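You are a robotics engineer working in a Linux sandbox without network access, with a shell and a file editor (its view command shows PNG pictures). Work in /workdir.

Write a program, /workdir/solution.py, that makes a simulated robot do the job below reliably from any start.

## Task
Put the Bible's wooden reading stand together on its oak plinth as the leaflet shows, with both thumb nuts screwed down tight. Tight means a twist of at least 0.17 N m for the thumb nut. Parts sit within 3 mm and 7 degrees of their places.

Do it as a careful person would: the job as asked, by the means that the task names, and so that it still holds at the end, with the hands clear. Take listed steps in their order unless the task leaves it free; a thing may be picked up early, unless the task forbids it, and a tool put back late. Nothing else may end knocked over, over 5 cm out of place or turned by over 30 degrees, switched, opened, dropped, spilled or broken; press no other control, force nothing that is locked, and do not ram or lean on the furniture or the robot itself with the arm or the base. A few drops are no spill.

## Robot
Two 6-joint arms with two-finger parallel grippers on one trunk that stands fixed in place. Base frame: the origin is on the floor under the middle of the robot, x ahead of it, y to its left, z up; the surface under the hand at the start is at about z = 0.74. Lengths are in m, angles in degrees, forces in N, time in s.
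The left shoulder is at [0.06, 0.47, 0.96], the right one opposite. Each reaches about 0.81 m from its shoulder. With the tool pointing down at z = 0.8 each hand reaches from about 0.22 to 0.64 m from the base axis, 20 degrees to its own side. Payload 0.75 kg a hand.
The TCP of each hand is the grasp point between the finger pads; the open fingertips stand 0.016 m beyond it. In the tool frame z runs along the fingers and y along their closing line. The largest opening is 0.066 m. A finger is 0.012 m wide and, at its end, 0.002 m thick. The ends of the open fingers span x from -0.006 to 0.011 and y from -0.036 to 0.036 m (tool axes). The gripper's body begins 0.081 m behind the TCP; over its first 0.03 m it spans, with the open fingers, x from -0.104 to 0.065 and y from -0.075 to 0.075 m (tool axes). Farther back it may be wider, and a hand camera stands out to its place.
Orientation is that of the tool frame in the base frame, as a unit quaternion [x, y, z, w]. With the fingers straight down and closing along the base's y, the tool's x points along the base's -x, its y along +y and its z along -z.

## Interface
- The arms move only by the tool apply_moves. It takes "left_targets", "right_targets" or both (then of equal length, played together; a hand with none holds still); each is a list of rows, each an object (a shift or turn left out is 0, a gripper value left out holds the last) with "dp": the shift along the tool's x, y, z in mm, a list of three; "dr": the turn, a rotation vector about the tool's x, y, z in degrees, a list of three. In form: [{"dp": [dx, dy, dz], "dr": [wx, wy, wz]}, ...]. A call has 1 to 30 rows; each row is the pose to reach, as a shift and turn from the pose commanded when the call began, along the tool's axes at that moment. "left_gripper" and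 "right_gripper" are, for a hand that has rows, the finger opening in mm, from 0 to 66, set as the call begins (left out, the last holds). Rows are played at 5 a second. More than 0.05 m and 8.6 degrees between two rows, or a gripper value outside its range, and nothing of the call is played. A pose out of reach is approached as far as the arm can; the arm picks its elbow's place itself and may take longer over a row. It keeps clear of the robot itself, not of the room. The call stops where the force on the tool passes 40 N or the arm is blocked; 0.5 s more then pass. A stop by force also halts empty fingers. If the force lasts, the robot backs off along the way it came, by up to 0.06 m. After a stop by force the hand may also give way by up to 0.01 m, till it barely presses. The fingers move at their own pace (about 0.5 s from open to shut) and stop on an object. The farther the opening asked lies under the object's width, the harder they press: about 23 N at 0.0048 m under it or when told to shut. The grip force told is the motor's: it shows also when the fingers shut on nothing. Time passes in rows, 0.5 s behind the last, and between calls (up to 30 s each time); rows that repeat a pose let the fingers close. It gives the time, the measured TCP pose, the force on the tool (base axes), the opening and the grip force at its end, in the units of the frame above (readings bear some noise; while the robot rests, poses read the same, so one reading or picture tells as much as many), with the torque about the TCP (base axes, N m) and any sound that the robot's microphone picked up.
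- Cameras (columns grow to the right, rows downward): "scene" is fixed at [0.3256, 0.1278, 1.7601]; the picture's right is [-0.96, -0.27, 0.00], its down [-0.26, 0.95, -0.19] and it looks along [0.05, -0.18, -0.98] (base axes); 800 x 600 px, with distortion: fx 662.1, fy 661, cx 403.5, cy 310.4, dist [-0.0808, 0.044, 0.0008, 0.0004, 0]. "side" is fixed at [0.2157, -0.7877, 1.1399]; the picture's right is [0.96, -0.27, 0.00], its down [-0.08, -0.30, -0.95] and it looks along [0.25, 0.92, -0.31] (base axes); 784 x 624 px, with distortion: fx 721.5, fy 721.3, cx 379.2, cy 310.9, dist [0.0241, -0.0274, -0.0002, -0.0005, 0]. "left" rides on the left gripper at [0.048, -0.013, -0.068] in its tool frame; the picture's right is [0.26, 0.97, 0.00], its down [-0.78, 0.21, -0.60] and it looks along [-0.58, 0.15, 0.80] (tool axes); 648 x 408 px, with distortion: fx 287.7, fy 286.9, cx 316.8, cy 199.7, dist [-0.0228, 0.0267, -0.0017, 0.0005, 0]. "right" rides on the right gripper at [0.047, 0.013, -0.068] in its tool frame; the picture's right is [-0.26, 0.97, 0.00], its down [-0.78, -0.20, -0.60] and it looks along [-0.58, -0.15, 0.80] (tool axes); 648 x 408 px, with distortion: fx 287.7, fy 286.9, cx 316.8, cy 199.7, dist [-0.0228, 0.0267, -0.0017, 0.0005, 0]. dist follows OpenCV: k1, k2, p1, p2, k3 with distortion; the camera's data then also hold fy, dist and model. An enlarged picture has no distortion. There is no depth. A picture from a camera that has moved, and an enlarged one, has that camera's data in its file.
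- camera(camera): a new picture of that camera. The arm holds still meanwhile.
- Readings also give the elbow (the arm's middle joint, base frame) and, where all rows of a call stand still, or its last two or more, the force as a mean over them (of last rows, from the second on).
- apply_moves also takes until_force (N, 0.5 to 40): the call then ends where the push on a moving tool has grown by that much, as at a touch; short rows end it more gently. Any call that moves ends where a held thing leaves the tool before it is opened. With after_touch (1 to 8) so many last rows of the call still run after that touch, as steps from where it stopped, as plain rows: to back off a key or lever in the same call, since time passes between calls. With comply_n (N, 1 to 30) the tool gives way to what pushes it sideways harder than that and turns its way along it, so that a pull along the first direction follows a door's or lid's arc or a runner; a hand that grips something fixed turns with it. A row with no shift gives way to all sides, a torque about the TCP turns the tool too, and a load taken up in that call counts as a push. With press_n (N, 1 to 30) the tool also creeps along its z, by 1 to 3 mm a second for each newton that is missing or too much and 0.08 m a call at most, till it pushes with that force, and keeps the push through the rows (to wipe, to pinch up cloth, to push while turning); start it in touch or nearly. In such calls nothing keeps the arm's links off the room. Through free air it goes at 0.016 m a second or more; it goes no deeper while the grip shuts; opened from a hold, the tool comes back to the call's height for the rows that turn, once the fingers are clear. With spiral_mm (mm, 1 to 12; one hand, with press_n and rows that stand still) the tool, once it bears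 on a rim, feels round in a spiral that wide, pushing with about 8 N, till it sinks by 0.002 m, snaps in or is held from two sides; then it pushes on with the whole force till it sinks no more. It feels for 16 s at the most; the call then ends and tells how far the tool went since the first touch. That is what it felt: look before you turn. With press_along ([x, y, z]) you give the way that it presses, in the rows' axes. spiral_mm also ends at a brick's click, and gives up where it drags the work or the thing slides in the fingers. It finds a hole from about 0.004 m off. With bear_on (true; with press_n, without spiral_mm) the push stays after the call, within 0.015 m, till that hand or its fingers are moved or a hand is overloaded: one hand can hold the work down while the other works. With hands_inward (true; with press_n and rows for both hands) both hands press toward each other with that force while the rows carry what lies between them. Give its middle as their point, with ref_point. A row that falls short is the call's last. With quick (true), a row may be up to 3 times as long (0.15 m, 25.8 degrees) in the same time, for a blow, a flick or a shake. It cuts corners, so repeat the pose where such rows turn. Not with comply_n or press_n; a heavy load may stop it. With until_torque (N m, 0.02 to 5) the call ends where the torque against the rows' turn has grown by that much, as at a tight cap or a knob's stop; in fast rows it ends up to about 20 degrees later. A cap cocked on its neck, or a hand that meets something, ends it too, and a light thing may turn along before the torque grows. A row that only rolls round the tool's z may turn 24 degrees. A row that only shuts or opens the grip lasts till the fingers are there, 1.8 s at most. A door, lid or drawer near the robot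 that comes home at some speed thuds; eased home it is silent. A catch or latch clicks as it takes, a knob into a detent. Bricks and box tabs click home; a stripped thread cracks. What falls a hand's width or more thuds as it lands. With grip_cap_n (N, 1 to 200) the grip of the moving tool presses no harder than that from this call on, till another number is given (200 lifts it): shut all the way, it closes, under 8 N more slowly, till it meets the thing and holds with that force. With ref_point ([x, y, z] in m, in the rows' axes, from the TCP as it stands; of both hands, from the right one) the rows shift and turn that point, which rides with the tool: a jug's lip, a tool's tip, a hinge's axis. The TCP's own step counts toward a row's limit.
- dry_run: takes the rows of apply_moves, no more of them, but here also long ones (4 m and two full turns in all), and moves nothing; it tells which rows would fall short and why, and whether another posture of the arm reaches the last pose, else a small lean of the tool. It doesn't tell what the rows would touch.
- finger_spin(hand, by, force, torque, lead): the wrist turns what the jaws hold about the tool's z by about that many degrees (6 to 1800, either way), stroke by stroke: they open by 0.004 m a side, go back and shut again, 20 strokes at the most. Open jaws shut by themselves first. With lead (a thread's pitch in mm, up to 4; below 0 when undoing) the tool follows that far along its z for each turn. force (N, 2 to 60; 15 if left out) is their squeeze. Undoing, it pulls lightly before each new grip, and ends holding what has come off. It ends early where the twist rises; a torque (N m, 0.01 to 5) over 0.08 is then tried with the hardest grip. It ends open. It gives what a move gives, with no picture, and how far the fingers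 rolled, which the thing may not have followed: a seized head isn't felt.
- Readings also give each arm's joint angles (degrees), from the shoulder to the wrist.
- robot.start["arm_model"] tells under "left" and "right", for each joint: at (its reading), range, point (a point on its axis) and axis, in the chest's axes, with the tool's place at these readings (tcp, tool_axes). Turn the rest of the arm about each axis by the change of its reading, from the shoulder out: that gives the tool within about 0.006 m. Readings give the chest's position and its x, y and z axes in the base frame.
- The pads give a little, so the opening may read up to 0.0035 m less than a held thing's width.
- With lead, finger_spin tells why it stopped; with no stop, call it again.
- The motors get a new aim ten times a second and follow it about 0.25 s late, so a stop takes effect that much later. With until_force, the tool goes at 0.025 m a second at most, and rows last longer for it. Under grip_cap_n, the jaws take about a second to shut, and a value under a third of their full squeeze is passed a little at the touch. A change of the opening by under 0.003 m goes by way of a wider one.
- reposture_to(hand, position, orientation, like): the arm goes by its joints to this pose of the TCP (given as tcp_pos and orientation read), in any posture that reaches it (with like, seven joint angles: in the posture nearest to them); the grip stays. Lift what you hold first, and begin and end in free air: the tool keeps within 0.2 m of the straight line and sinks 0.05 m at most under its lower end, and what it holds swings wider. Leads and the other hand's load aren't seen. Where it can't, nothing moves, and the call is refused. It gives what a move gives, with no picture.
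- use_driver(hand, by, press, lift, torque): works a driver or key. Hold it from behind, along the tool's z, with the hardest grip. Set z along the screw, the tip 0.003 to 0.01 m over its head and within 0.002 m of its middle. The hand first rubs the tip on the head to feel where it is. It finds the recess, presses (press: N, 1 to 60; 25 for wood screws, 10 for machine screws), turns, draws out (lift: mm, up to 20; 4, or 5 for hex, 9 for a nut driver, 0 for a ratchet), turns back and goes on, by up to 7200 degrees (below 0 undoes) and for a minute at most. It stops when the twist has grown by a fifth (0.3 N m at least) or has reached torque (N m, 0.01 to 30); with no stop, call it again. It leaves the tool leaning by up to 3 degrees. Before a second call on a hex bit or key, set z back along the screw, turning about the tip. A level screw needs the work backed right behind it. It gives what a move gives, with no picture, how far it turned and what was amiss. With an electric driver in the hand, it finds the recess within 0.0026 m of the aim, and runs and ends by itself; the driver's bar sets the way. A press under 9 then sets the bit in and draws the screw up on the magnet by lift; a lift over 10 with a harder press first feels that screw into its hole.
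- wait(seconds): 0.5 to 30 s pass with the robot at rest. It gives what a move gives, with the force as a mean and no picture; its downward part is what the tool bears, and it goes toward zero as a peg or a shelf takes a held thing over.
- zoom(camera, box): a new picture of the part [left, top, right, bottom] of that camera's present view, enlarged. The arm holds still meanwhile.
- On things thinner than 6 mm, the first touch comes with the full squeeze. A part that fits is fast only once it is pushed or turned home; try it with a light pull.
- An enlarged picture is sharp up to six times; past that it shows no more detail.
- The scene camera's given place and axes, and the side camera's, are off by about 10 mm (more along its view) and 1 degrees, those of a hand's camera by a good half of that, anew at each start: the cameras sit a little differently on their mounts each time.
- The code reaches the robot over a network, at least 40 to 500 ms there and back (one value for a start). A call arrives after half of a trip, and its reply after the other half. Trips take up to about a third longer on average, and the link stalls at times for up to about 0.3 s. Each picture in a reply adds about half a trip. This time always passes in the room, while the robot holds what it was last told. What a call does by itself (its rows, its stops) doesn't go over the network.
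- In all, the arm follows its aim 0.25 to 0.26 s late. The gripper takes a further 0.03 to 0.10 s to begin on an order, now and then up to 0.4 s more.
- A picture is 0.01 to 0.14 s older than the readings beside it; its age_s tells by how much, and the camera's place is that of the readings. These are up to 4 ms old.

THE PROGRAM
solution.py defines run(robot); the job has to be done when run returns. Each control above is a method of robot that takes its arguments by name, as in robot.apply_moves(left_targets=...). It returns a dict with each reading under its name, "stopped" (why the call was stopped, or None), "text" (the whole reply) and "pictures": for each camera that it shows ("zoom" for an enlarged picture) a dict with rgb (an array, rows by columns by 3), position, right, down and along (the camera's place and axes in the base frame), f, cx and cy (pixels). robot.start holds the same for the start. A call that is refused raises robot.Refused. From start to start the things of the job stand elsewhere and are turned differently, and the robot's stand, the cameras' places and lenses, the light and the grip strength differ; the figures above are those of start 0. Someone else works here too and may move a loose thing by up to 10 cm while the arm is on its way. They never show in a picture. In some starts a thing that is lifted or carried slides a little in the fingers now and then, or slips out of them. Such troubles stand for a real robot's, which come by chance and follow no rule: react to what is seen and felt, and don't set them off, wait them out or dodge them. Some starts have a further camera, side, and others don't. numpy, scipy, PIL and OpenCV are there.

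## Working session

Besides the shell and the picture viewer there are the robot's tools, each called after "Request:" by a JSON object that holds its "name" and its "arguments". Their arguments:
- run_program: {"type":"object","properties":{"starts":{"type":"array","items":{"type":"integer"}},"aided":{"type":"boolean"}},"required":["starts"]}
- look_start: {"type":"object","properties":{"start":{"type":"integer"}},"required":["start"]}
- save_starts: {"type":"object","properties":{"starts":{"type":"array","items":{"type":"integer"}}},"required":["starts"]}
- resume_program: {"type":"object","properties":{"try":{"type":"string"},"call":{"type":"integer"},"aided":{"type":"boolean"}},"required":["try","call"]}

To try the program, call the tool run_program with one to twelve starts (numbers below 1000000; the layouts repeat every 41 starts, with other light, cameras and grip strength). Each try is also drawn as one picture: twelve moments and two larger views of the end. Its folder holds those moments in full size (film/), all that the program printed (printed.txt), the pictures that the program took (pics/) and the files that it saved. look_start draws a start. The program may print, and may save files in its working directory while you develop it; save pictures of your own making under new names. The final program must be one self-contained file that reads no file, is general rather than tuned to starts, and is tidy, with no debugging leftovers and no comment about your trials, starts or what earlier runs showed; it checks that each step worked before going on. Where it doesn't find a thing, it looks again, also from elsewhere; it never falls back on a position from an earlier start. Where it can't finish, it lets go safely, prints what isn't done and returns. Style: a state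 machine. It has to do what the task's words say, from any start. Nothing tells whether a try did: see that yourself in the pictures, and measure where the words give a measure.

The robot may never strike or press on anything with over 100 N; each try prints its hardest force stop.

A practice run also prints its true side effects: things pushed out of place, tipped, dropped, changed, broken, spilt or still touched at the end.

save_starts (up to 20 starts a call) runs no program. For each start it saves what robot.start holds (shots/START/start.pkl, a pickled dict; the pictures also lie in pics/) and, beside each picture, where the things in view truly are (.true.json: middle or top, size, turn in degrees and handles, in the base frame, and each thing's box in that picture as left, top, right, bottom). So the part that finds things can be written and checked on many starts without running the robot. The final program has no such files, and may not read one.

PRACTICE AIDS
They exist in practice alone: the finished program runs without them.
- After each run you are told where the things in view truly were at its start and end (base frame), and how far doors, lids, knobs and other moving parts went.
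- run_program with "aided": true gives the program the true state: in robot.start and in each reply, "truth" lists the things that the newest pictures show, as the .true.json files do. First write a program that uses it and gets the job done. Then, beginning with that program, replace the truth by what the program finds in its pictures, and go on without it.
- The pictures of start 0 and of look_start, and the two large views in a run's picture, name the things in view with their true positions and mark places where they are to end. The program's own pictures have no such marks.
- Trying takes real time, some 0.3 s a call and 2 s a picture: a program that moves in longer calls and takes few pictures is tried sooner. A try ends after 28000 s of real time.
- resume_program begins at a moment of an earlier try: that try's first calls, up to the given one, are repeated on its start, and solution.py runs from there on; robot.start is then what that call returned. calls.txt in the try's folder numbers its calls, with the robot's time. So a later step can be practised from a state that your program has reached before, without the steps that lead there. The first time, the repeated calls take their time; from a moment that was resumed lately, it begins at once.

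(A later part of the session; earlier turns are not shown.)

```bash
cd /workdir; cat src/d_fit.py src/e_arm.py
```

```text
# ----------------------------------------------- fitting shapes to pictures

class Slack:
    """What is unknown about a pose: shifts along and turns round three axes at a pivot."""

    def __init__(self, pivot, millimetres, degrees, axes=np.eye(3)):
        self.pivot, self.axes = np.array(pivot, float), axes
        self.scale = np.diag(np.r_[np.ones(3) * millimetres * MM, np.ones(3) * degrees * DEG])
        self.value, self.doubt = np.zeros(6), np.eye(6)

    def motion(self):
        step = self.scale @ self.value
        rotation = turn(self.axes @ step[3:])
        return frame(rotation, self.pivot + self.axes @ step[:3] - rotation @ self.pivot)

    def effect(self, points, gradients):
        """How the measures with these gradients at these points change with each unknown."""
        arms = points - carry(self.motion(), self.pivot)
        return np.hstack([gradients @ self.axes, np.cross(arms, gradients) @ self.axes]) @ self.scale


class Placed:
    """Something with a guessed pose, moved by its slacks from the first to the last."""

    def __init__(self, guess, slacks=()):
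        self.guess, self.slacks = guess, list(slacks)

    @property
    def pose(self):
        pose = self.guess
        for slack in self.slacks:
            pose = slack.motion() @ pose
        return pose


class Body(Placed):
    """A shape in the room. One that is not measured only hides others."""

    def __init__(self, shape, guess, slacks=(), measured=True, margin=0.0):
        super().__init__(guess, slacks)
        self.shape, self.measured, self.margin = shape, measured, margin
        self.support, self.seen = 0.0, 0.0


def camera_pose(picture):
    axes = np.array([picture["right"], picture["down"], picture["along"]], float).T
    return rigid(frame(axes, picture["position"]))


class View(Placed):
    """A picture, with the pose that its camera is thought to have."""

    def __init__(self, picture, guess=None, slacks=(), mat=None):
        super().__init__(camera_pose(picture) if guess is None else guess, slacks)
        self.mat = mat
        self.focal = np.array([picture["f"], picture.get("fy", picture["f"])], float)
        self.centre = np.array([picture["cx"], picture["cy"]], float)
        self.distortion = np.array(picture.get("dist", np.zeros(5)), float)
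        self.rgb = cv2.GaussianBlur(np.asarray(picture["rgb"], np.float32), (0, 0), 0.6)
        self.size = np.array(self.rgb.shape[1::-1])

    def pixels(self, local):
        """Pixels of points given in the camera's frame; far off for those out of its field."""
        depth = np.maximum(local[..., 2], 1e-4)
        x, y = local[..., 0] / depth, local[..., 1] / depth
        k1, k2, p1, p2, k3 = self.distortion
        r2 = np.minimum(x * x + y * y, 2.5)
        radial = 1 + r2 * (k1 + r2 * (k2 + r2 * k3))
        bent = np.stack([x * radial + 2 * p1 * x * y + p2 * (r2 + 2 * x * x),
                         y * radial + 2 * p2 * x * y + p1 * (r2 + 2 * y * y)], -1)
        return np.clip(bent * self.focal + self.centre, -1e4, 1e4)

    def project(self, points):
        return self.pixels(carry(inverse(self.pose), points))

    def inside(self, pixels, border=3):
        return np.all((pixels >= border) & (pixels <= self.size - 1 - border), axis=-1)

    def sample(self, pixels):
        pixels = pixels.astype(np.float32)
        return cv2.remap(self.rgb, pixels[..., 0], pixels[..., 1], cv2.INTER_LINEAR,
                         borderMode=cv2.BORDER_REPLICATE)

    def read(self, image, points, outside):
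        """The values of an image of this view at points in the room."""
        pixels = self.project(points)
        u, v = np.moveaxis(np.clip(pixels.round().astype(int), 0, self.size - 1), -1, 0)
        return np.where(self.inside(pixels, 0), image[v, u], outside)

    def covered(self, bodies, border=0):
        """Where the picture shows these bodies."""
        mask = np.zeros(self.size[::-1], np.uint8)
        for body in bodies:
            placing = inverse(self.pose) @ body.pose
            for *_, corners in body.shape.solids:
                local = carry(placing, corners)
                if local[:, 2].max() > 0.005:
                    cv2.fillConvexPoly(mask, cv2.convexHull(self.pixels(local).round().astype(np.int32)), 1)
        return grown(mask, border) > 0

    def mat_tone(self):
        """The mat's colour: the least red of the large areas on the table."""
        xs, ys = np.meshgrid(np.arange(0.3, 0.7, 0.004), np.arange(-0.6, 0.4, 0.004))
        pixels = self.project(np.stack([xs, ys, np.full_like(xs, TABLE)], -1))
        tone = tones(self.sample(pixels))[self.inside(pixels)]
        tone = tone[tone[:, 2] > np.percentile(tone[:, 2], 75) - 0.6]
        middle = np.median(tone[tone[:, 0] <= np.percentile(tone[:, 0], 20)], axis=0)
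        for _ in range(5):
            spread = np.linalg.norm((tone - middle)[:, :2], axis=1)
            middle = np.median(tone[spread <= max(0.04, np.percentile(spread, 5))], axis=0)
        return middle

    def materials(self):
        """Each pixel's material, by its hue round the grey point beside the mat's colour."""
        tone = tones(self.rgb) - self.mat
        red, yellow = tone[..., 0] - 0.12, tone[..., 1] + 0.045
        hue, strength = np.arctan2(yellow, red) / DEG, np.hypot(red, yellow)
        grey = np.where(tone[..., 2] > -0.4, WHITE, BLACK)
        return np.select([strength < 0.06, (hue > 112) | (hue < -165), strength < np.where(grey == BLACK, 0.13, 0.08),
                          hue > 67, hue > 43, hue > -20], [grey, MAT, grey, BRASS, OAK, WALNUT], grey)

    def colour_match(self, body, others):
        """The share of a body's picture that has its colour."""
        eye = self.pose[:3, 3]
        points = carry(body.pose, body.shape.skin(4 * MM))[::1 + len(body.shape.skin(4 * MM)) // 400]
        points = points[cast(eye, points, others)[0] > 1]
        found = self.read(self.materials, points, -1)
        return float(np.sum(found == body.shape.material) / (np.sum(found >= 0) + 1e-9))


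def grown(image, radius):
    return cv2.dilate(image, cv2.getStructuringElement(cv2.MORPH_ELLIPSE, (2 * radius + 1,) * 2))


def tones(rgb):
    """Colours as (log red/green, log green/blue, log brightness)."""
    logs = np.log(rgb + 8)
    return np.stack([logs[..., 0] - logs[..., 1], logs[..., 1] - logs[..., 2],
                     np.log(rgb.mean(-1) + 8)], -1)


def cast(eye, targets, bodies, shrink=0.0):
    """For rays from eye through targets: the first hit's range (1 at the target), material, normal."""
    reach = np.full(len(targets), np.inf)
    material = np.full(len(targets), MAT)
    normal = np.zeros((len(targets), 3))
    for body in bodies:
        pose = body.pose
        origin = carry(inverse(pose), eye)
        rays = (targets - eye) @ pose[:3, :3]
        ways = unit(rays)
        for planes, middle, radius, stuff, _ in body.shape.solids:
            offset = middle - origin
            near = np.flatnonzero(offset @ offset - (ways @ offset) ** 2 < (radius + body.margin) ** 2)
            if not len(near):
                continue
            slopes = rays[near] @ planes[:, :3].T + 1e-12
            ranges = -(planes[:, :3] @ origin + planes[:, 3] + shrink - body.margin) / slopes
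            entries = np.where(slopes < 0, ranges, -np.inf)
            entry = entries.max(1)
            hit = (entry < np.where(slopes > 0, ranges, np.inf).min(1)) & (entry > 0) & (entry < reach[near])
            reach[near[hit]], material[near[hit]] = entry[hit], stuff
            normal[near[hit]] = planes[entries[hit].argmax(1), :3] @ pose[:3, :3].T
    return reach, material, normal


class Edges:
    """The model edges that a view should show, and the picture's edges near each of them."""

    CHOICES = 4

    def __init__(self, view, bodies, slacks, radius):
        self.view = view
        camera = view.pose
        eye = camera[:3, 3]
        parts = []
        for index, body in enumerate(bodies):
            if body.measured:
                pose = body.pose
                points, tangents, pits = body.shape.edges(carry(inverse(pose), eye))
                parts.append(np.hstack([carry(pose, points), tangents @ pose[:3, :3].T,
                                        pits @ pose[:3, :3].T, np.full((len(points), 1), index)]))
        table = np.vstack(parts + [np.zeros((0, 10))])
        table = table[view.inside(view.project(table[:, :3]))]
        table = table[cast(eye, table[:, :3], bodies, 0.25 * MM)[0] > 1]
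        points, tangents, pits = table[:, :3], table[:, 3:6], table[:, 6:9]
        distance = np.linalg.norm(points - eye, axis=1)
        outward = np.cross(unit(points - eye), tangents)
        squareness = np.linalg.norm(outward, axis=1)
        outward = unit(outward)
        aside = outward * np.maximum(0.7 * MM, 1.5 * distance / view.focal[0])[:, None]
        far_a, stuff_a, normal_a = cast(eye, points - aside, bodies)
        far_b, stuff_b, normal_b = cast(eye, points + aside, bodies)

        contrast = COLOURS[stuff_b] - COLOURS[stuff_a]
        differ = stuff_a != stuff_b
        pit = np.sum(pits * outward, 1)
        is_pit = ~differ & (np.abs(pit) > 0.15) & (stuff_a != MAT)
        gap = np.abs(np.minimum(far_a, 9) - np.minimum(far_b, 9)) * distance
        crease = ~differ & (stuff_a != MAT) & ((np.sum(normal_a * normal_b, 1) < 0.75) | (gap > 15 * MM))
        contrast[is_pit] = np.outer(-np.sign(pit[is_pit]), (0, 0, 0.3))
        weight = np.select([differ, is_pit, crease], [1.0, 0.6, 0.4]) * np.clip(squareness * 1.5, 0, 1)
        own = np.array([body.shape.material for body in bodies])[table[:, 9].astype(int)]
        weight[((stuff_a == BLACK) | (stuff_b == BLACK)) != (own == BLACK)] = 0
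        weight[(own == BLACK) & ~differ] = 0
        weight[np.minimum(far_a, far_b) < 1 - 8 * MM / distance] = 0

        keep = weight > 0.1
        points, tangents, outward = points[keep], tangents[keep], outward[keep]
        self.points, self.weight, self.contrast = points, weight[keep], contrast[keep]
        self.owner = table[keep, 9].astype(int)
        self.pixels = view.project(points)
        self.along = unit(view.project(points + 1e-4 * tangents) - self.pixels)
        self.normal = self.along[:, ::-1] * (1, -1)
        growth = np.sum((view.project(points + 1e-4 * outward) - self.pixels) * self.normal, 1) / 1e-4
        self.normal *= np.sign(growth)[:, None]
        gradients = outward * np.abs(growth)[:, None]
        self.jacobian = np.zeros((len(points), 6 * len(slacks)))
        for k, slack in enumerate(slacks):
            sign = np.array([(slack in body.slacks) - (slack in view.slacks) for body in bodies])
            self.jacobian[:, 6 * k:6 * k + 6] = slack.effect(points, gradients) * sign[self.owner, None]
        self.offsets, self.strengths = self.search(radius)

    def search(self, radius):
        if not len(self.points):
            return np.zeros((0, self.CHOICES)), np.zeros((0, self.CHOICES))
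        steps = np.arange(-radius - 3, radius + 4)
        line = self.pixels[:, None] + steps[:, None] * self.normal[:, None]
        rgb = sum(self.view.sample(line + t * self.along[:, None]) for t in (-2, -1, 0, 1, 2)) / 5
        tone = tones(rgb)
        slope = np.linalg.norm(rgb[:, 2:] - rgb[:, :-2], axis=2)
        before, here, after = slope[:, 1:-3], slope[:, 2:-2], slope[:, 3:-1]
        peak = (here >= before) & (here > after) & self.view.inside(line[:, 3:-3])
        refined = steps[3:-3] + 0.5 * (before - after) / np.minimum(before - 2 * here + after, -1e-6)
        change = (tone[:, 6:] + tone[:, 5:-1] - tone[:, :-6] - tone[:, 1:-5]) / 2
        sharp = tone[:, 4:-2, 2] - tone[:, 2:-4, 2]
        trust = np.where(np.abs(self.contrast[:, 2:]) > 0.7, (1, 1, 0.3), (1, 1, 0.08))
        template = self.contrast * trust
        match = np.einsum("nsc,nc->ns", change, template) / (np.sum(template * self.contrast, 1) + 1e-9)[:, None]
        coloured = np.abs(self.contrast[:, :2]).sum(1) > 0
        shading = np.where(self.contrast[:, 2:] == 0, np.abs(sharp), sharp * np.sign(self.contrast[:, 2:]))
        strength = np.where(coloured[:, None], np.minimum(match * 1.6, 1) * np.minimum(here / 14, 1),
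                            (shading - 0.03) / 0.14)
        strength = np.clip(strength, 0, 1) * peak
        rank = strength * (0.7 + 0.3 * here / (here.max(1, keepdims=True) + 1e-9))
        best = np.argsort(-rank * (1 - 0.3 * np.abs(steps[3:-3]) / radius), axis=1)[:, :self.CHOICES]
        return np.take_along_axis(refined * peak, best, 1), np.take_along_axis(rank, best, 1)


def settle(jacobian, weight, offsets, strengths, values, starts, widths):
    """Pulls each start to the nearest pose at which model and picture edges meet; gives the best."""
    size = len(values)
    steps = starts - values
    for width in widths:
        misses = offsets - (steps @ jacobian.T)[:, :, None]
        votes = strengths * np.exp(-0.5 * np.minimum((misses / width) ** 2, 40))
        total = votes.sum(2)
        miss = (votes * misses).sum(2) / total.clip(1e-9)
        trust = weight * total / (total + 0.2) / (2 * width ** 2)
        information = (jacobian.T * trust[:, None]) @ jacobian + np.eye(size)
        pull = (trust * miss) @ jacobian - (values + steps)
        steps = steps + np.linalg.solve(information, pull[:, :, None])[:, :, 0]
    misses = offsets - (steps @ jacobian.T)[:, :, None]
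    agreement = (strengths * np.exp(-0.5 * np.minimum((misses / max(1.5, widths[-1])) ** 2, 40))).max(2)
    best = np.argmax(agreement @ weight - 0.7 * np.sum((values + steps) ** 2, 1))
    return values + steps[best], agreement[best], information[best]


def fit(sights, radius=30):
    """Moves the slacks of (view, bodies) pairs till the shapes lie on the pictures' edges.

    Each body is left with how much of its edges was in sight (seen) and the share
    of those that the pictures bear out (support).
    """
    bodies = list(dict.fromkeys(body for _, shown in sights for body in shown))
    slacks = list(dict.fromkeys(s for placed in [view for view, _ in sights] + bodies for s in placed.slacks))
    random = np.random.default_rng(1)
    for reach in [r for r in (radius, radius // 2) if r > 8] + [8, 4]:
        found = [Edges(view, shown, slacks, reach) for view, shown in sights]
        jacobian, weight, offsets, strengths = (
            np.concatenate([getattr(edges, name) for edges in found])
            for name in ("jacobian", "weight", "offsets", "strengths"))
        values = np.concatenate([slack.value for slack in slacks])
        starts = values[None]
        if reach > 8 and len(weight):
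            scatter = random.normal(size=(15, len(values)))
            moved = np.sqrt(np.mean((scatter @ jacobian.T) ** 2))
            starts = np.vstack([starts, values + scatter * min(1.2, 0.45 * reach / (moved + 1e-9))])
        widths = np.geomspace(reach / 3.5, max(0.9, reach / 14), 9)
        values, agreement, information = settle(jacobian, weight, offsets, strengths, values, starts, widths)
        doubt = np.linalg.inv(information)
        for k, slack in enumerate(slacks):
            own = slice(6 * k, 6 * k + 6)
            slack.value, slack.doubt = values[own], doubt[own, own]
    owners = np.array([bodies.index(shown[k]) for edges, (_, shown) in zip(found, sights) for k in edges.owner])
    for index, body in enumerate(bodies):
        mine = owners == index
        body.seen = float(weight[mine].sum())
        body.support = float(agreement[mine] @ weight[mine]) / (body.seen + 1e-9)


# -------------------------------------------------------------------- arms

UPPER_ARM, UPPER_BEND, FOREARM, HAND = 0.3059, 11.31 * DEG, 0.3, 0.2
LOWEST = np.array([-175, -104, 2, -175, -105, -175]) * DEG
HIGHEST = np.array([175, 70, 178, 175, 126, 175]) * DEG
# How far each soft joint hangs from its command, and how far friction holds it back.
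SAG = np.array([0, 0.6, -0.3, -0.1, 0.9, 0]) * DEG
PLAY = np.array([0.1, 0.7, 0.25, 0.1, 0.15, 0.1]) * DEG
# How large the errors of the six joint readings and of the arm's place may be.
ERROR_SIZES = np.r_[np.array([1.2, 0.7, 0.7, 3.5, 1.5, 1.5]) * DEG, np.array([13, 13, 7]) * MM]
DOWN = np.diag([-1.0, 1.0, -1.0])
WIDE = 0.066


def about_y(angle):
    c, s = np.cos(angle), np.sin(angle)
    return np.array([[c, 0, s], [0, 1, 0], [-s, 0, c]])


def about_z(angle):
    c, s = np.cos(angle), np.sin(angle)
    return np.array([[c, -s, 0], [s, c, 0], [0, 0, 1]])


class Arm:
    """One arm. Its poses are true ones: the readings less the errors that its camera has shown."""

    def __init__(self, robot, name):
        self.robot, self.name = robot, name
        self.side = 1 if name == "left" else -1
        self.shoulder = np.array([0.06, 0.47 * self.side, 0.96])
        self.mount = nominal_mount(self.side)
        self.errors, self.doubt = np.zeros(9), np.diag(ERROR_SIZES ** 2)
        self.residue = np.eye(4)
        self.mat, self.grasp = None, None
        self.rest = frame(DOWN, (0.32, 0.58 * self.side, 1.03))
        self.take(robot.start)
        self.forget_command()

    def take(self, reply):
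        self.reply = reply
        rotation = Rotation.from_quat(reply[self.name + "_orientation"]).as_matrix()
        self.read = frame(rotation, reply[self.name + "_tcp_pos"])
        self.opening = reply[self.name + "_opening"]
        told = np.delete(reply[self.name + "_joint angles"], 2) * DEG
        self.joints = told + wrap(self.solve(self.read, np.sign(told[4]))[0] - told)

    def forget_command(self):
        self.command, self.trend = self.joints - SAG, np.zeros(6)

    @property
    def pose(self):
        return self.pose_at(self.joints)

    def modelled(self, joints, errors):
        return shift(*errors[6:]) @ self.links(joints + errors[:6])[2]

    def pose_at(self, joints):
        return self.modelled(joints, self.errors) @ self.residue

    def reach(self, pose):
        """The joint readings for a true pose, and how much of the arm's length is to spare."""
        joints, spare = self.solve(shift(*-self.errors[6:]) @ pose @ inverse(self.residue))
        return joints - self.errors[:6], spare

    def joints_for(self, pose):
        return self.reach(pose)[0]

    def sensitivity(self):
        here = self.modelled(self.joints, self.errors)
        return np.array([difference(self.modelled(self.joints, self.errors + 1e-5 * step), here)
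                         for step in np.eye(9)]).T / 1e-5

    def slack(self):
        """What is unknown about the hand's true pose."""
        sensitivity = self.sensitivity()
        slack = Slack(self.pose[:3, 3], 1.2, 0.35)
        slack.scale = np.linalg.cholesky(sensitivity @ self.doubt @ sensitivity.T + slack.scale ** 2)
        return slack

    def learn(self, slack):
        """Takes in where a picture has shown the hand to be."""
        seen = slack.motion() @ self.pose
        expected = slack.scale @ slack.scale.T
        gain = self.doubt @ self.sensitivity().T @ np.linalg.inv(expected)
        self.errors = self.errors + gain @ difference(seen, self.modelled(self.joints, self.errors))
        self.doubt = self.doubt - gain @ (expected - slack.scale @ slack.doubt @ slack.scale.T) @ gain.T
        self.doubt += 0.004 * np.diag(ERROR_SIZES ** 2)
        self.residue = inverse(self.modelled(self.joints, self.errors)) @ seen

    def links(self, joints):
        """Elbow, wrist and the tool's read pose at these joint angles."""
        waist, shoulder, elbow, roll, pitch, tool = joints
        base = about_z(-self.side * waist)
        elbow_at = self.shoulder + UPPER_ARM * base @ about_y(shoulder + UPPER_BEND)[:, 2]
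        rotation = base @ about_y(shoulder + elbow)
        wrist_at = elbow_at + FOREARM * rotation[:, 2]
        rotation = rotation @ about_z(-self.side * roll) @ about_y(pitch) @ about_z(-self.side * tool)
        return elbow_at, wrist_at, frame(rotation, wrist_at + HAND * rotation[:, 2])

    def bodies(self, slacks=(), margin=3 * MM):
        """The arm as bodies that hide things; the fingers come first."""
        elbow, wrist, _ = self.links(self.joints + self.errors[:6])
        bodies = [Body(finger_shape(self.opening), self.pose, slacks, False, margin),
                  Body(PALM, self.pose, slacks, False, 3 * margin)]
        for a, b in ((self.shoulder, elbow), (elbow, wrist)):
            axes = np.array([*across(unit(b - a)), unit(b - a)]).T
            bodies.append(Body(LINK, frame(axes, a + self.errors[6:]), measured=False))
        return bodies

    def solve(self, read, bend=1):
        """The joint angles for a read pose, and how much of the arm's length is to spare."""
        wrist = read[:3, 3] - HAND * read[:3, 2] - self.shoulder
        cosine = (wrist @ wrist - UPPER_ARM ** 2 - FOREARM ** 2) / (2 * UPPER_ARM * FOREARM)
        elbow = np.arccos(np.clip(cosine, -1, 1))
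        upper = np.arctan2(np.hypot(*wrist[:2]), wrist[2]) - np.arctan2(
            FOREARM * np.sin(elbow), UPPER_ARM + FOREARM * np.cos(elbow))
        rest = (about_z(heading(wrist)) @ about_y(upper + elbow)).T @ read[:3, :3]
        joints = np.array([-self.side * heading(wrist), upper - UPPER_BEND, elbow + UPPER_BEND,
                           -self.side * np.arctan2(bend * rest[1, 2], bend * rest[0, 2]),
                           bend * np.arccos(np.clip(rest[2, 2], -1, 1)),
                           -self.side * np.arctan2(bend * rest[2, 1], -bend * rest[2, 0])])
        return joints, UPPER_ARM + FOREARM - length(wrist)

    def rows(self, commands):
        back = inverse(self.links(self.command)[2])
        steps = [back @ self.links(command)[2] for command in commands]
        return [{"dp": (step[:3, 3] / MM).tolist(), "dr": (turn_vector(step[:3, :3]) / DEG).tolist()}
                for step in steps]

    def play(self, path, learn=0.6, opening=None, **options):
        """Runs through up to 30 sets of joint angles, leading each joint by its friction."""
        commands, last = [], self.joints
        for joints in path:
            self.trend = np.clip(self.trend + (joints - last) / (0.15 * DEG), -1, 1)
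            commands.append(joints - SAG + self.trend * PLAY)
            last = joints
        if opening is not None:
            options[self.name + "_gripper"] = float(np.clip(opening / MM, 0, 66))
        reply = self.robot.apply_moves(**{self.name + "_targets": self.rows(commands)}, **options)
        self.take(reply)
        if reply["stopped"]:
            self.forget_command()
        else:
            self.command = commands[-1] - learn * np.clip(last - self.joints, -DEG, DEG)
        return reply["stopped"]

    def follow(self, path, pace=1.0, **options):
        """Goes through sets of joint angles in rows of a fitting size; tells why it was stopped."""
        corners = [self.joints, *path]
        fine = np.vstack([np.linspace(a, b, 2 + int(np.abs(b - a).max() / (2 * DEG))) for a, b in zip(corners, path)])
        poses = [self.links(joints)[2] for joints in fine]
        gone = np.cumsum([0] + [max(d / 0.032, a / (6.5 * DEG), 1e-6) for d, a in map(apart, poses, poses[1:])])
        marks = np.linspace(0, gone[-1], 2 + int(gone[-1] / pace))[1:]
        rows = [np.array([np.interp(mark, gone, angles) for angles in fine.T]) for mark in [*marks, gone[-1]]]
        for k in range(0, len(rows), 30):
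            stopped = self.play(rows[k:k + 30], learn=0.4 if k + 30 >= len(rows) else 0, **options)
            if stopped:
                return stopped
        return None

    def straight(self, pose):
        distance, angle = apart(self.pose, pose)
        count = max(1, int(np.ceil(max(distance / 0.015, angle / (5 * DEG)))))
        return [self.joints_for(between(self.pose, pose, (k + 1) / count)) for k in range(count)]

    def move(self, pose, pace=0.5, **options):
        return self.follow(self.straight(pose), pace, **options)

    def grip(self, opening, **options):
        options[self.name + "_gripper"] = float(np.clip(opening / MM, 0, 66))
        self.take(self.robot.apply_moves(**{self.name + "_targets": [{}, {}]}, **options))

    def roll(self, angle, sink=0.0, step=23 * DEG, **options):
        """Turns the last joint alone to an angle while sinking along the fingers; tells why it was stopped."""
        twist = -self.side * (angle - self.command[5])
        count = max(1, int(np.ceil(abs(twist) / step)))
        rows = [{"dp": [0, 0, sink / MM * k / count], "dr": [0, 0, twist / DEG * k / count]} for k in range(1, count + 1)]
        reply = self.robot.apply_moves(**{self.name + "_targets": rows}, **options)
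        self.take(reply)
        if reply["stopped"]:
            self.forget_command()
        else:
            self.command = np.r_[self.solve(self.links(self.command)[2] @ shift(z=sink))[0][:5], angle]
        return reply["stopped"]

    def feel_in(self, newtons, millimetres):
        """Presses straight down and feels round in a spiral till the load sinks in."""
        self.take(self.robot.apply_moves(**{self.name + "_targets": [{}, {}]}, press_n=newtons, spiral_mm=millimetres,
                                         press_along=(-self.pose[2, :3]).tolist()))
        self.forget_command()

    @property
    def twist(self):
        """The torque with which the hand turns something clockwise round its fingers."""
        return -float(self.read[:3, 2] @ self.reply[self.name + "_wrist_torque"])

    def picture(self):
        """A picture of the hand's camera, whose place also tells where the arm has crept to."""
        picture = self.robot.camera(camera=self.name)["pictures"][self.name]
        self.read = camera_pose(picture) @ inverse(nominal_mount(self.side))
        self.joints = self.joints + wrap(self.solve(self.read, np.sign(self.joints[4]))[0] - self.joints)
        return picture
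```

```bash
cd /workdir; cat src/f_world.py src/g_find.py
```

```text
# ------------------------------------------------------------------- world

ON_TABLE = ((3, 3, 0), (0, 0, 1.5))
IN_SEAT = ((1.5, 1.5, 0.5), (1, 1, 1))
IN_HAND = ((2.5, 0.5, 2.5), (1, 3.5, 1))
LEANING = ((3, 3, 1.5), (2, 2, 2))
ASKEW = ((4, 4, 4), (4, 4, 4))


class Thing:
    """A thing on the table, or carried by a hand or by another thing."""

    def __init__(self, kind, pose):
        self.kind, self.shape = kind, kind.shape
        self.carrier, self.local, self.freedom = None, pose, ON_TABLE
        self.support, self.seen, self.colour = 0.0, 0.0, 0.0

    @property
    def pose(self):
        return self.local if self.carrier is None else self.carrier.pose @ self.local

    @property
    def held(self):
        return isinstance(self.carrier, Arm)

    @property
    def shown(self):
        """Whether the last look bore it out."""
        return self.seen > 6 and self.support > 0.45 and self.colour > 0.3

    def put(self, pose):
        self.local = pose if self.carrier is None else inverse(self.carrier.pose) @ pose

    def attach(self, carrier, freedom):
        """From now on it moves with the carrier, and is that unsure (mm, degrees) along the carrier's axes."""
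        pose = self.pose
        self.carrier, self.freedom = carrier, freedom
        self.put(pose)

    def slack(self, widen=1):
        millimetres, degrees = np.array(self.freedom) * widen
        if self.carrier is None:
            return Slack(self.pose[:3, 3], millimetres, degrees)
        pivot = carry(self.carrier.pose, (0, 0, 0.008)) if self.held else self.pose[:3, 3]
        return Slack(pivot, millimetres, degrees, self.carrier.pose[:3, :3])

    def points(self, spacing=2 * MM):
        return carry(self.pose, self.shape.skin(spacing))


class World:
    """The arms and the things, kept in step with what the cameras show."""

    def __init__(self, robot):
        self.robot = robot
        self.arms = self.left, self.right = Arm(robot, "left"), Arm(robot, "right")
        self.things, self.clutter = [], Clutter()
        self.scene, self.scene_error, self.scene_known = None, np.eye(4), False

    def other(self, arm):
        return self.left if arm is self.right else self.right

    def all(self, kind):
        return [thing for thing in self.things if thing.kind is kind]

    def missing(self, kind):
        return max(0, NEEDED[kind] - len(self.all(kind)))

    def add(self, kind, pose):
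        self.things.append(Thing(kind, pose))
        return self.things[-1]

    def forget(self, thing):
        self.things = [each for each in self.things if thing not in (each, each.carrier)]

    def load(self, arm):
        return next((thing for thing in self.things if thing.carrier is arm), None)

    def riders(self, holder):
        return [thing for thing in self.things if thing.carrier is holder]

    def scene_view(self):
        picture = self.robot.camera(camera="scene")["pictures"]["scene"]
        self.scene = View(picture, self.scene_error @ camera_pose(picture))
        self.scene.mat = self.scene.mat_tone()
        return self.scene

    def close_view(self, point, half):
        """An enlarged picture of the scene camera round a point, if that is in its field."""
        size, middle = self.scene.size, self.scene.project(point)
        if not self.scene.inside(middle):
            return None
        halves = size / size.min() * half * self.scene.focal[0] / length(point - self.scene.pose[:3, 3])
        halves = np.clip(halves, size / 12, size / 2)
        middle = np.clip(middle, halves, size - halves)
        box = [int(value) for value in (*(middle - halves), *(middle + halves))]
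        picture = self.robot.zoom(camera="scene", box=box)["pictures"]["zoom"]
        return View(picture, self.scene_error @ camera_pose(picture), mat=self.scene.mat)

    def hand_view(self, arm):
        picture = arm.picture()
        return View(picture, arm.pose @ arm.mount, mat=arm.mat)

    def relief(self, things):
        """The height of these things over the table, cell by cell."""
        heights = np.zeros(MAP_SIZE, np.float32)
        for points in (thing.points() for thing in things):
            np.maximum.at(heights, cells(points), points[:, 2] - TABLE)
        return heights

    def hiding(self, arm=None, slacks=None):
        """The parts of both arms that may hide things from a hand's camera or from the scene camera."""
        bodies = []
        for each in self.arms:
            chain = slacks[each] if slacks else ()
            bodies += each.bodies(chain, 1.2 * MM)[:1] if each is arm else each.bodies(chain)
        return bodies

    def calibrate(self, arm):
        """Finds the hand camera's place on its mount from the outlines of the fingers."""
        pictures = []
        for opening in (0.02, WIDE):
            arm.grip(opening)
            pictures.append((arm.picture(), finger_shape(arm.opening)))
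        arm.mat = View(pictures[-1][0]).mat_tone()
        mount = nominal_mount(arm.side)
        for start in [ORIGIN] + [sign * 1.5 * axis for axis in np.eye(3) for sign in (1, -1)]:
            slack = Slack(mount[:3, 3], np.array([4.5, 3.5, 6.5]), 0.5)
            slack.value[:3] = start
            sights = [(View(picture, mount, [slack]), [Body(shape, np.eye(4))]) for picture, shape in pictures]
            fit(sights, 60)
            if min(bodies[0].support for _, bodies in sights) > 0.7:
                arm.mount = sights[0][0].pose
                return True
        return False

    def calibrate_scene(self, anchors):
        """Finds the scene camera's height and lean from things that are known to lie on the table."""
        views = [self.close_view(thing.pose[:3, 3], 0.16) for thing in anchors]
        error = Slack(self.scene.pose[:3, 3], np.array([8, 8, 14]), np.array([0.8, 0.8, 0.1]))
        slacks = {thing: [Slack(thing.pose[:3, 3], np.array([20, 20, 0]), np.array([0, 0, 2]))]
                  for thing in self.things if thing.carrier is None}
        bodies = {thing: Body(thing.shape, thing.pose, slacks[thing.carrier or thing]) for thing in self.things}
        for view in views:
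            view.slacks = [error]
        fit([(view, list(bodies.values()) + self.hiding()) for view in views], 12)
        self.scene_known = all(bodies[thing].support > 0.5 for thing in anchors)
        if self.scene_known:
            self.scene_error = error.motion() @ self.scene_error
            self.scene.guess = error.motion() @ self.scene.guess
            for thing in slacks:
                thing.put(bodies[thing].pose)

    def look(self, arm, target=None, above=False, radius=24):
        """Corrects the hand and all that its camera shows; tells whether the target was borne out.

        With above, the scene camera's picture of the target is taken in too; with no arm, that camera alone.
        """
        views = [self.hand_view(arm)] if arm else []
        if (above and self.scene_known) or not arm:
            views += filter(None, [self.close_view(target.pose[:3, 3], 0.17)])
        views = views or [self.scene_view()]
        needed = [thing for thing in (target, arm and self.load(arm)) if thing]
        for widen in (1, 3):
            slacks, bodies = self.match(arm, views, radius * widen ** 0.7, dict.fromkeys(needed, widen))
            if all(thing.shown or thing.seen < 6 for thing in needed):
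                break
        shown = [thing for thing in bodies if thing.shown]
        if arm and sum(thing.seen for thing in shown if thing.carrier is not arm) > 25:
            for each in self.arms:
                if each is arm or self.load(each) in shown:
                    each.learn(slacks[each][0])
        for thing in shown:
            guess = bodies[thing].guess
            thing.local = rigid(thing.local @ inverse(guess) @ slacks[thing][0].motion() @ guess)
        self.view = views[0]
        return target is None or target.shown

    def match(self, arm, views, radius, widened):
        """Fits all things that are near to the views, and once more without those that do not fit."""
        eye = views[0].pose[:3, 3]
        near = [thing for thing in self.things if any(
            view.inside(view.project(thing.points(10 * MM)), -10).any() for view in views)]
        doubted = [thing for thing in near if thing not in widened
                   and np.linalg.norm(thing.points(10 * MM) - eye, axis=1).min() > 0.16 + 1.3 * (eye[2] - TABLE)]
        for thing in self.things:
            thing.support = thing.seen = thing.colour = 0.0
        for _ in range(2):
            slacks = {None: [], **{each: [each.slack()] for each in self.arms}}
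            for thing in sorted(self.things, key=lambda thing: isinstance(thing.carrier, Thing)):
                slacks[thing] = [thing.slack(widened.get(thing, 1))] + slacks[thing.carrier]
            bodies = {thing: Body(thing.shape, thing.pose, slacks[thing], thing not in doubted) for thing in near}
            views[0].slacks = slacks[arm]
            sights = [(view, list(bodies.values()) + self.hiding(arm if view is views[0] else None, slacks))
                      for view in views]
            fit(sights, int(radius))
            measured = [thing for thing in near if thing not in doubted]
            for thing in measured:
                body = bodies[thing]
                thing.support, thing.seen = body.support, body.seen
                thing.colour = max(view.colour_match(body, [b for b in shown if b is not body]) for view, shown in sights)
            wrong = [thing for thing in measured if thing.seen > 12 and not thing.shown and thing not in widened]
            if not wrong:
                break
            doubted += wrong
        return slacks, bodies


# ---------------------------------------------------------- finding things

WORK_MIDDLE, WORK_HALVES = np.array([0.46, -0.08]), np.array([0.28, 0.5])


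def sightings(view, known, shape, rest, load):
    """Poses at which the picture, laid flat on the table, shows the shape's outline in its colour."""
    skin = carry(rest, shape.skin())
    size = np.linalg.norm(skin[:, :2], axis=1).max()
    step = np.clip(size / 12, 1.2 * MM, 3 * MM)
    border, ring = int(size / step) + 5, int(round(6 * MM / step))
    counts = (WORK_HALVES / step).astype(int) + border
    xs, ys = np.meshgrid(*(m + step * np.arange(-n, n + 1) for m, n in zip(WORK_MIDDLE, counts)), indexing="ij")
    ground = np.stack([xs, ys, np.full_like(xs, TABLE + 0.6 * skin[:, 2].max())], -1)
    alike = [body for body in known if body.shape.material in (shape.material, BLACK)]
    credit = np.select([view.covered(alike, 1) | (view.materials == BLACK), view.materials == shape.material,
                        np.isin(view.materials, [each.material for each in load]), view.covered(known)],
                       [0.3, 1.0, 0.55, 0.15], 0.0)
    flat = view.read(credit, ground, 0.3).astype(np.float32)
    best, yaws = np.zeros_like(flat), np.zeros_like(flat)
    round_about = 0.1 if np.ptp(skin[:, :2], axis=0).min() > 1.9 * size else 2 * np.pi if shape is SIDE else np.pi
    for yaw in np.arange(0, round_about, 4 * DEG if size > 0.04 else 10 * DEG):
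        outline = np.zeros((2 * border + 1,) * 2, np.uint8)
        outline[tuple((carry(spin(EZ, yaw), skin)[:, :2] / step).round().astype(int).T + border)] = 1
        outline = cv2.morphologyEx(outline, cv2.MORPH_CLOSE, np.ones((3, 3), np.uint8))
        around = grown(outline, ring) - outline
        score = cv2.filter2D(flat, -1, (outline / outline.sum() - around / around.sum()).astype(np.float32))
        yaws[score > best], best = yaw, np.maximum(score, best)
    best, found = best[border:-border, border:-border], []
    xs, ys, yaws = (grid[border:-border, border:-border] for grid in (xs, ys, yaws))
    while best.max() > 0.33 and len(found) < 6:
        k = np.unravel_index(best.argmax(), best.shape)
        found.append((float(best[k]), flat_pose(xs[k], ys[k], TABLE, yaws[k])))
        offsets = carry(inverse(found[-1][1]), np.stack([xs, ys, xs], -1))[..., :2]
        best[np.all(np.abs(offsets) < np.abs(skin[:, :2]).max(0) + 4 * MM, axis=-1)] = 0
    return found


def come_to_rest(shape, flat, heights, eye):
    """The pose in which a shape that seems from eye to lie flat on the table lies on a relief."""
    skin, pose = shape.skin(5 * MM), flat
    middle = carry(flat, skin.mean(0))
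    slopes = np.array(list(itertools.product(np.linspace(-0.7, 0.7, 71), repeat=2)))
    for _ in range(2):
        points = carry(flat, skin)
        needed = TABLE + heights[cells(carry(pose, skin))] - points[:, 2]
        lifts = (needed - slopes @ (points - middle)[:, :2].T).max(1)
        best = np.argmin(lifts + 2 * MM * np.abs(slopes).sum(1))
        rise = max(0.0, lifts[best]) * (eye - middle) / (eye - middle)[2]
        pose = shift(*rise) @ spin(np.cross(np.r_[slopes[best], 0], EZ), 1, middle) @ flat
    return pose


def has_bore(view, pose):
    """Whether a nut at this pose shows a dark hole, which a cap or a lid does not."""
    top = carry(pose, (0, 0, 7.5 * MM)) + 7.5 * MM * EZ
    angles = np.arange(12) * np.pi / 6
    out = np.stack([np.cos(angles), np.sin(angles), 0 * angles], -1) * MM
    light = tones(view.rgb)[..., 2]
    hole, face = (view.read(light, top + radius * out, 0) for radius in (1.8, 6))
    return np.median(face) - np.percentile(hole, 20) > 0.2


def footing(kind, pose):
    """How unsure the pose of a part is that lies like this."""
    level = any(rest[2, :3] @ pose[2, :3] > np.cos(1.5 * DEG) for rest in kind.rests)
    return ON_TABLE if level else LEANING


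class Finder:
    """Looks for things in a view, and adds those that its edges and colours bear out to the world."""

    def __init__(self, world, view, arm=None):
        self.world, self.view, self.arm = world, view, arm

    def known(self):
        return [Body(thing.shape, thing.pose, measured=False) for thing in self.world.things] + self.world.hiding(self.arm)

    def nearer(self, point, shape):
        half = 0.07 if np.ptp(shape.skin(), axis=0).max() < 0.1 else 0.16
        return self.view if self.arm else self.world.close_view(point, half) or self.view

    def rate(self, view, shape, pose, freedom, seats=()):
        """Fits a shape to the view, with what its seats seem to hold; gives a mark and the pose."""
        slack, others, view = Slack(pose[:3, 3], *np.array(freedom)), self.known(), copy.copy(view)
        if not (self.arm or self.world.scene_known):
            view.guess, view.slacks = view.pose, [Slack(ORIGIN, 12 * EZ, 0)]
        seated = [Body(each, pose @ seat, [slack]) for each, seat in seats]
        bodies = [Body(shape, pose, [slack])] + [body for body in seated if view.colour_match(body, others) > 0.25]
        radius = 12 * MM * view.focal[0] / length(pose[:3, 3] - view.pose[:3, 3])
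        fit([(view, bodies + others)], int(np.clip(radius, 10, 40)))
        support = sum(body.seen * body.support for body in bodies) / (sum(body.seen for body in bodies) + 4)
        colour = view.colour_match(bodies[0], bodies[1:] + others)
        filled = sum(body.support > 0.4 for body in bodies[1:])
        if colour < 0.4 or (seats and not filled) or (shape is NUT and not has_bore(view, bodies[0].pose)):
            return 0.0, pose
        return support + 0.04 * filled, bodies[0].pose

    def find(self, kind, seats=()):
        """The poses at which the view shows things of a kind that are not known yet, the likeliest first."""
        options = [(score, flat, rest) for rest in kind.rests
                   for score, flat in sightings(self.view, self.known(), kind.shape, rest, [each for each, _ in seats])]
        ways = {plinth_kind: turns(EZ, 2), block_kind: turns(EZ, 2), peg_kind: turns(EZ, 2),
                cradle_kind: turns(EZ, 4)[:2]}.get(kind, [np.eye(4)])
        tried = []
        for _, flat, _ in sorted(options, key=lambda option: 0.5 * length(option[1][:2, 3] - WORK_MIDDLE) - option[0]):
            if any(apart(flat, each)[0] < 20 * MM for each in tried):
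                continue
            tried.append(flat)
            view = self.nearer(flat[:3, 3], kind.shape)
            guesses = [pose for _, each, rest in options if apart(flat, each)[0] < 20 * MM
                       for way in ways for pose in self.lies(kind, each @ way @ rest)]
            mark, pose = max((self.rate(view, kind.shape, guess, 2 * np.array(footing(kind, guess)), seats)
                              for guess in guesses), key=lambda rated: rated[0])
            if mark > 0.56:
                yield pose

    def lies(self, kind, flat):
        """The ways in which a part may lie: on the table, or on the things that it overlaps."""
        poses = [flat]
        heights = cv2.erode(self.world.relief([thing for thing in self.world.things if not thing.held]), np.ones((2, 2)))
        for cap in (0.021, 0.033, 0.2) if kind not in HOLDERS else ():
            pose = come_to_rest(kind.shape, flat, np.where(heights > cap, 0.018, heights), self.view.pose[:3, 3])
            if all(apart(pose, other)[0] > 2 * MM for other in poses):
                poses.append(pose)
        return poses

    def fill(self, holder):
        """Adds the missing parts that stand in the seats of a holder."""
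        world, view = self.world, self.nearer(holder.pose[:3, 3] + 0.03 * EZ, RAIL)
        for kind, seat in holder.kind.seats:
            taken = any(apart(thing.pose, holder.pose @ seat)[0] < 15 * MM for thing in world.all(kind))
            if world.missing(kind) and not taken:
                mark, pose = self.rate(view, kind.shape, holder.pose @ seat, ((2.5, 2.5, 0), (0, 0, 1)))
                if mark > (0.55 if holder.kind is plinth_kind else 0.4):
                    world.add(kind, pose).attach(holder, IN_SEAT)

    def take_stock(self):
        """Finds all that is still missing, as far as this view shows it."""
        world = self.world
        for kind in HOLDERS:
            if not world.all(kind):
                seats = [(each.shape, seat) for each, seat in kind.seats if kind is not plinth_kind]
                for pose in itertools.islice(self.find(kind, seats), 1):
                    world.add(kind, pose)
        for holder in (holder for kind in HOLDERS[::-1] for holder in world.all(kind)):
            if any(world.missing(kind) for kind, _ in holder.kind.seats):
                self.fill(holder)
        for kind in NEEDED:
            if kind not in HOLDERS:
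                for pose in itertools.islice(self.find(kind), world.missing(kind)):
                    world.add(kind, pose).freedom = footing(kind, pose)

    def follow(self, holder):
        """Finds a holder that has been moved, with all that it carries; tells whether it did."""
        world, things = self.world, self.world.things
        seats = [(rider.shape, rider.local) for rider in world.riders(holder)]
        world.forget(holder)
        pose = next((pose for pose in self.find(holder.kind, seats) if apart(pose, holder.pose)[0] < 0.16), None)
        world.things = things
        if pose is not None:
            holder.put(pose)
        return pose is not None

    def turn_over(self, nut):
        """Tells whether a nut shows to lie on its other face, and then takes it so."""
        things = self.world.things
        self.world.forget(nut)
        poses = [nut.pose, nut.pose @ nut_kind.rests[1]]
        (mark, _), (other_mark, other) = (self.rate(self.view, NUT, pose, ON_TABLE) for pose in poses)
        self.world.things = things
        if other_mark > mark + 0.03:
            nut.put(other)
        return other_mark > mark + 0.03


# ------------------------------------------------------------- free space

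CELL = 2 * MM
MAP_CORNER, MAP_SIZE = np.array([0.08, -0.9]), np.array([440, 840])
CELL_PLACES = np.stack(np.meshgrid(*(corner + CELL * np.arange(count) for corner, count in zip(MAP_CORNER, MAP_SIZE)),
                                   indexing="ij"), -1)


def cells(points):
    return tuple(np.clip(np.round((points[..., :2] - MAP_CORNER) / CELL).astype(int), 0, MAP_SIZE - 1).T)


def footprint(points, margin):
    mask = np.zeros(MAP_SIZE, np.uint8)
    mask[cells(points)] = 1
    return grown(mask, int(margin / CELL)) > 0


class Clutter:
    """Everything on the table that is not part of the job, as what is left where no view shows the mat."""

    LEVELS = np.arange(0.002, 0.25, 0.01)

    def __init__(self):
        self.filled = np.ones((len(self.LEVELS), *(MAP_SIZE // 2)), bool)
        self.floor, self.heights = np.zeros(MAP_SIZE, bool), np.zeros(MAP_SIZE, np.float32)

    def carve(self, view, things, hiding):
        eye = view.pose[:3, 3]
        known = view.covered([Body(thing.shape, thing.pose) for thing in things], 3)
        free = ((view.materials == MAT) | known) & ~view.covered(hiding, 2)
        free = cv2.erode(cv2.medianBlur(free.astype(np.uint8), 5), np.ones((2, 2), np.uint8)) > 0
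        places = CELL_PLACES[::2, ::2]
        for filled, level in zip(self.filled, self.LEVELS):
            points = np.c_[places[filled], np.full(filled.sum(), TABLE + level)]
            steep = eye[2] - points[:, 2] > 0.45 * np.linalg.norm(points[:, :2] - eye[:2], axis=1)
            filled[filled] = ~(view.read(free, points, False) & steep)
        blocked = cv2.morphologyEx(self.filled[0].astype(np.uint8), cv2.MORPH_OPEN, np.ones((3, 3), np.uint8))
        heights = np.minimum(0.01 * (1 + np.cumprod(self.filled, axis=0).sum(0)),
                             0.1 + 2 * CELL * cv2.distanceTransform(blocked, cv2.DIST_L2, 3)) * blocked
        heights[:int(np.median(np.argmin(blocked, axis=0)[blocked.min(0) == 0])) + 4] = 0
        self.floor = np.kron(blocked == 0, np.ones((2, 2), bool))
        self.heights = np.kron(heights, np.ones((2, 2))).astype(np.float32)
```

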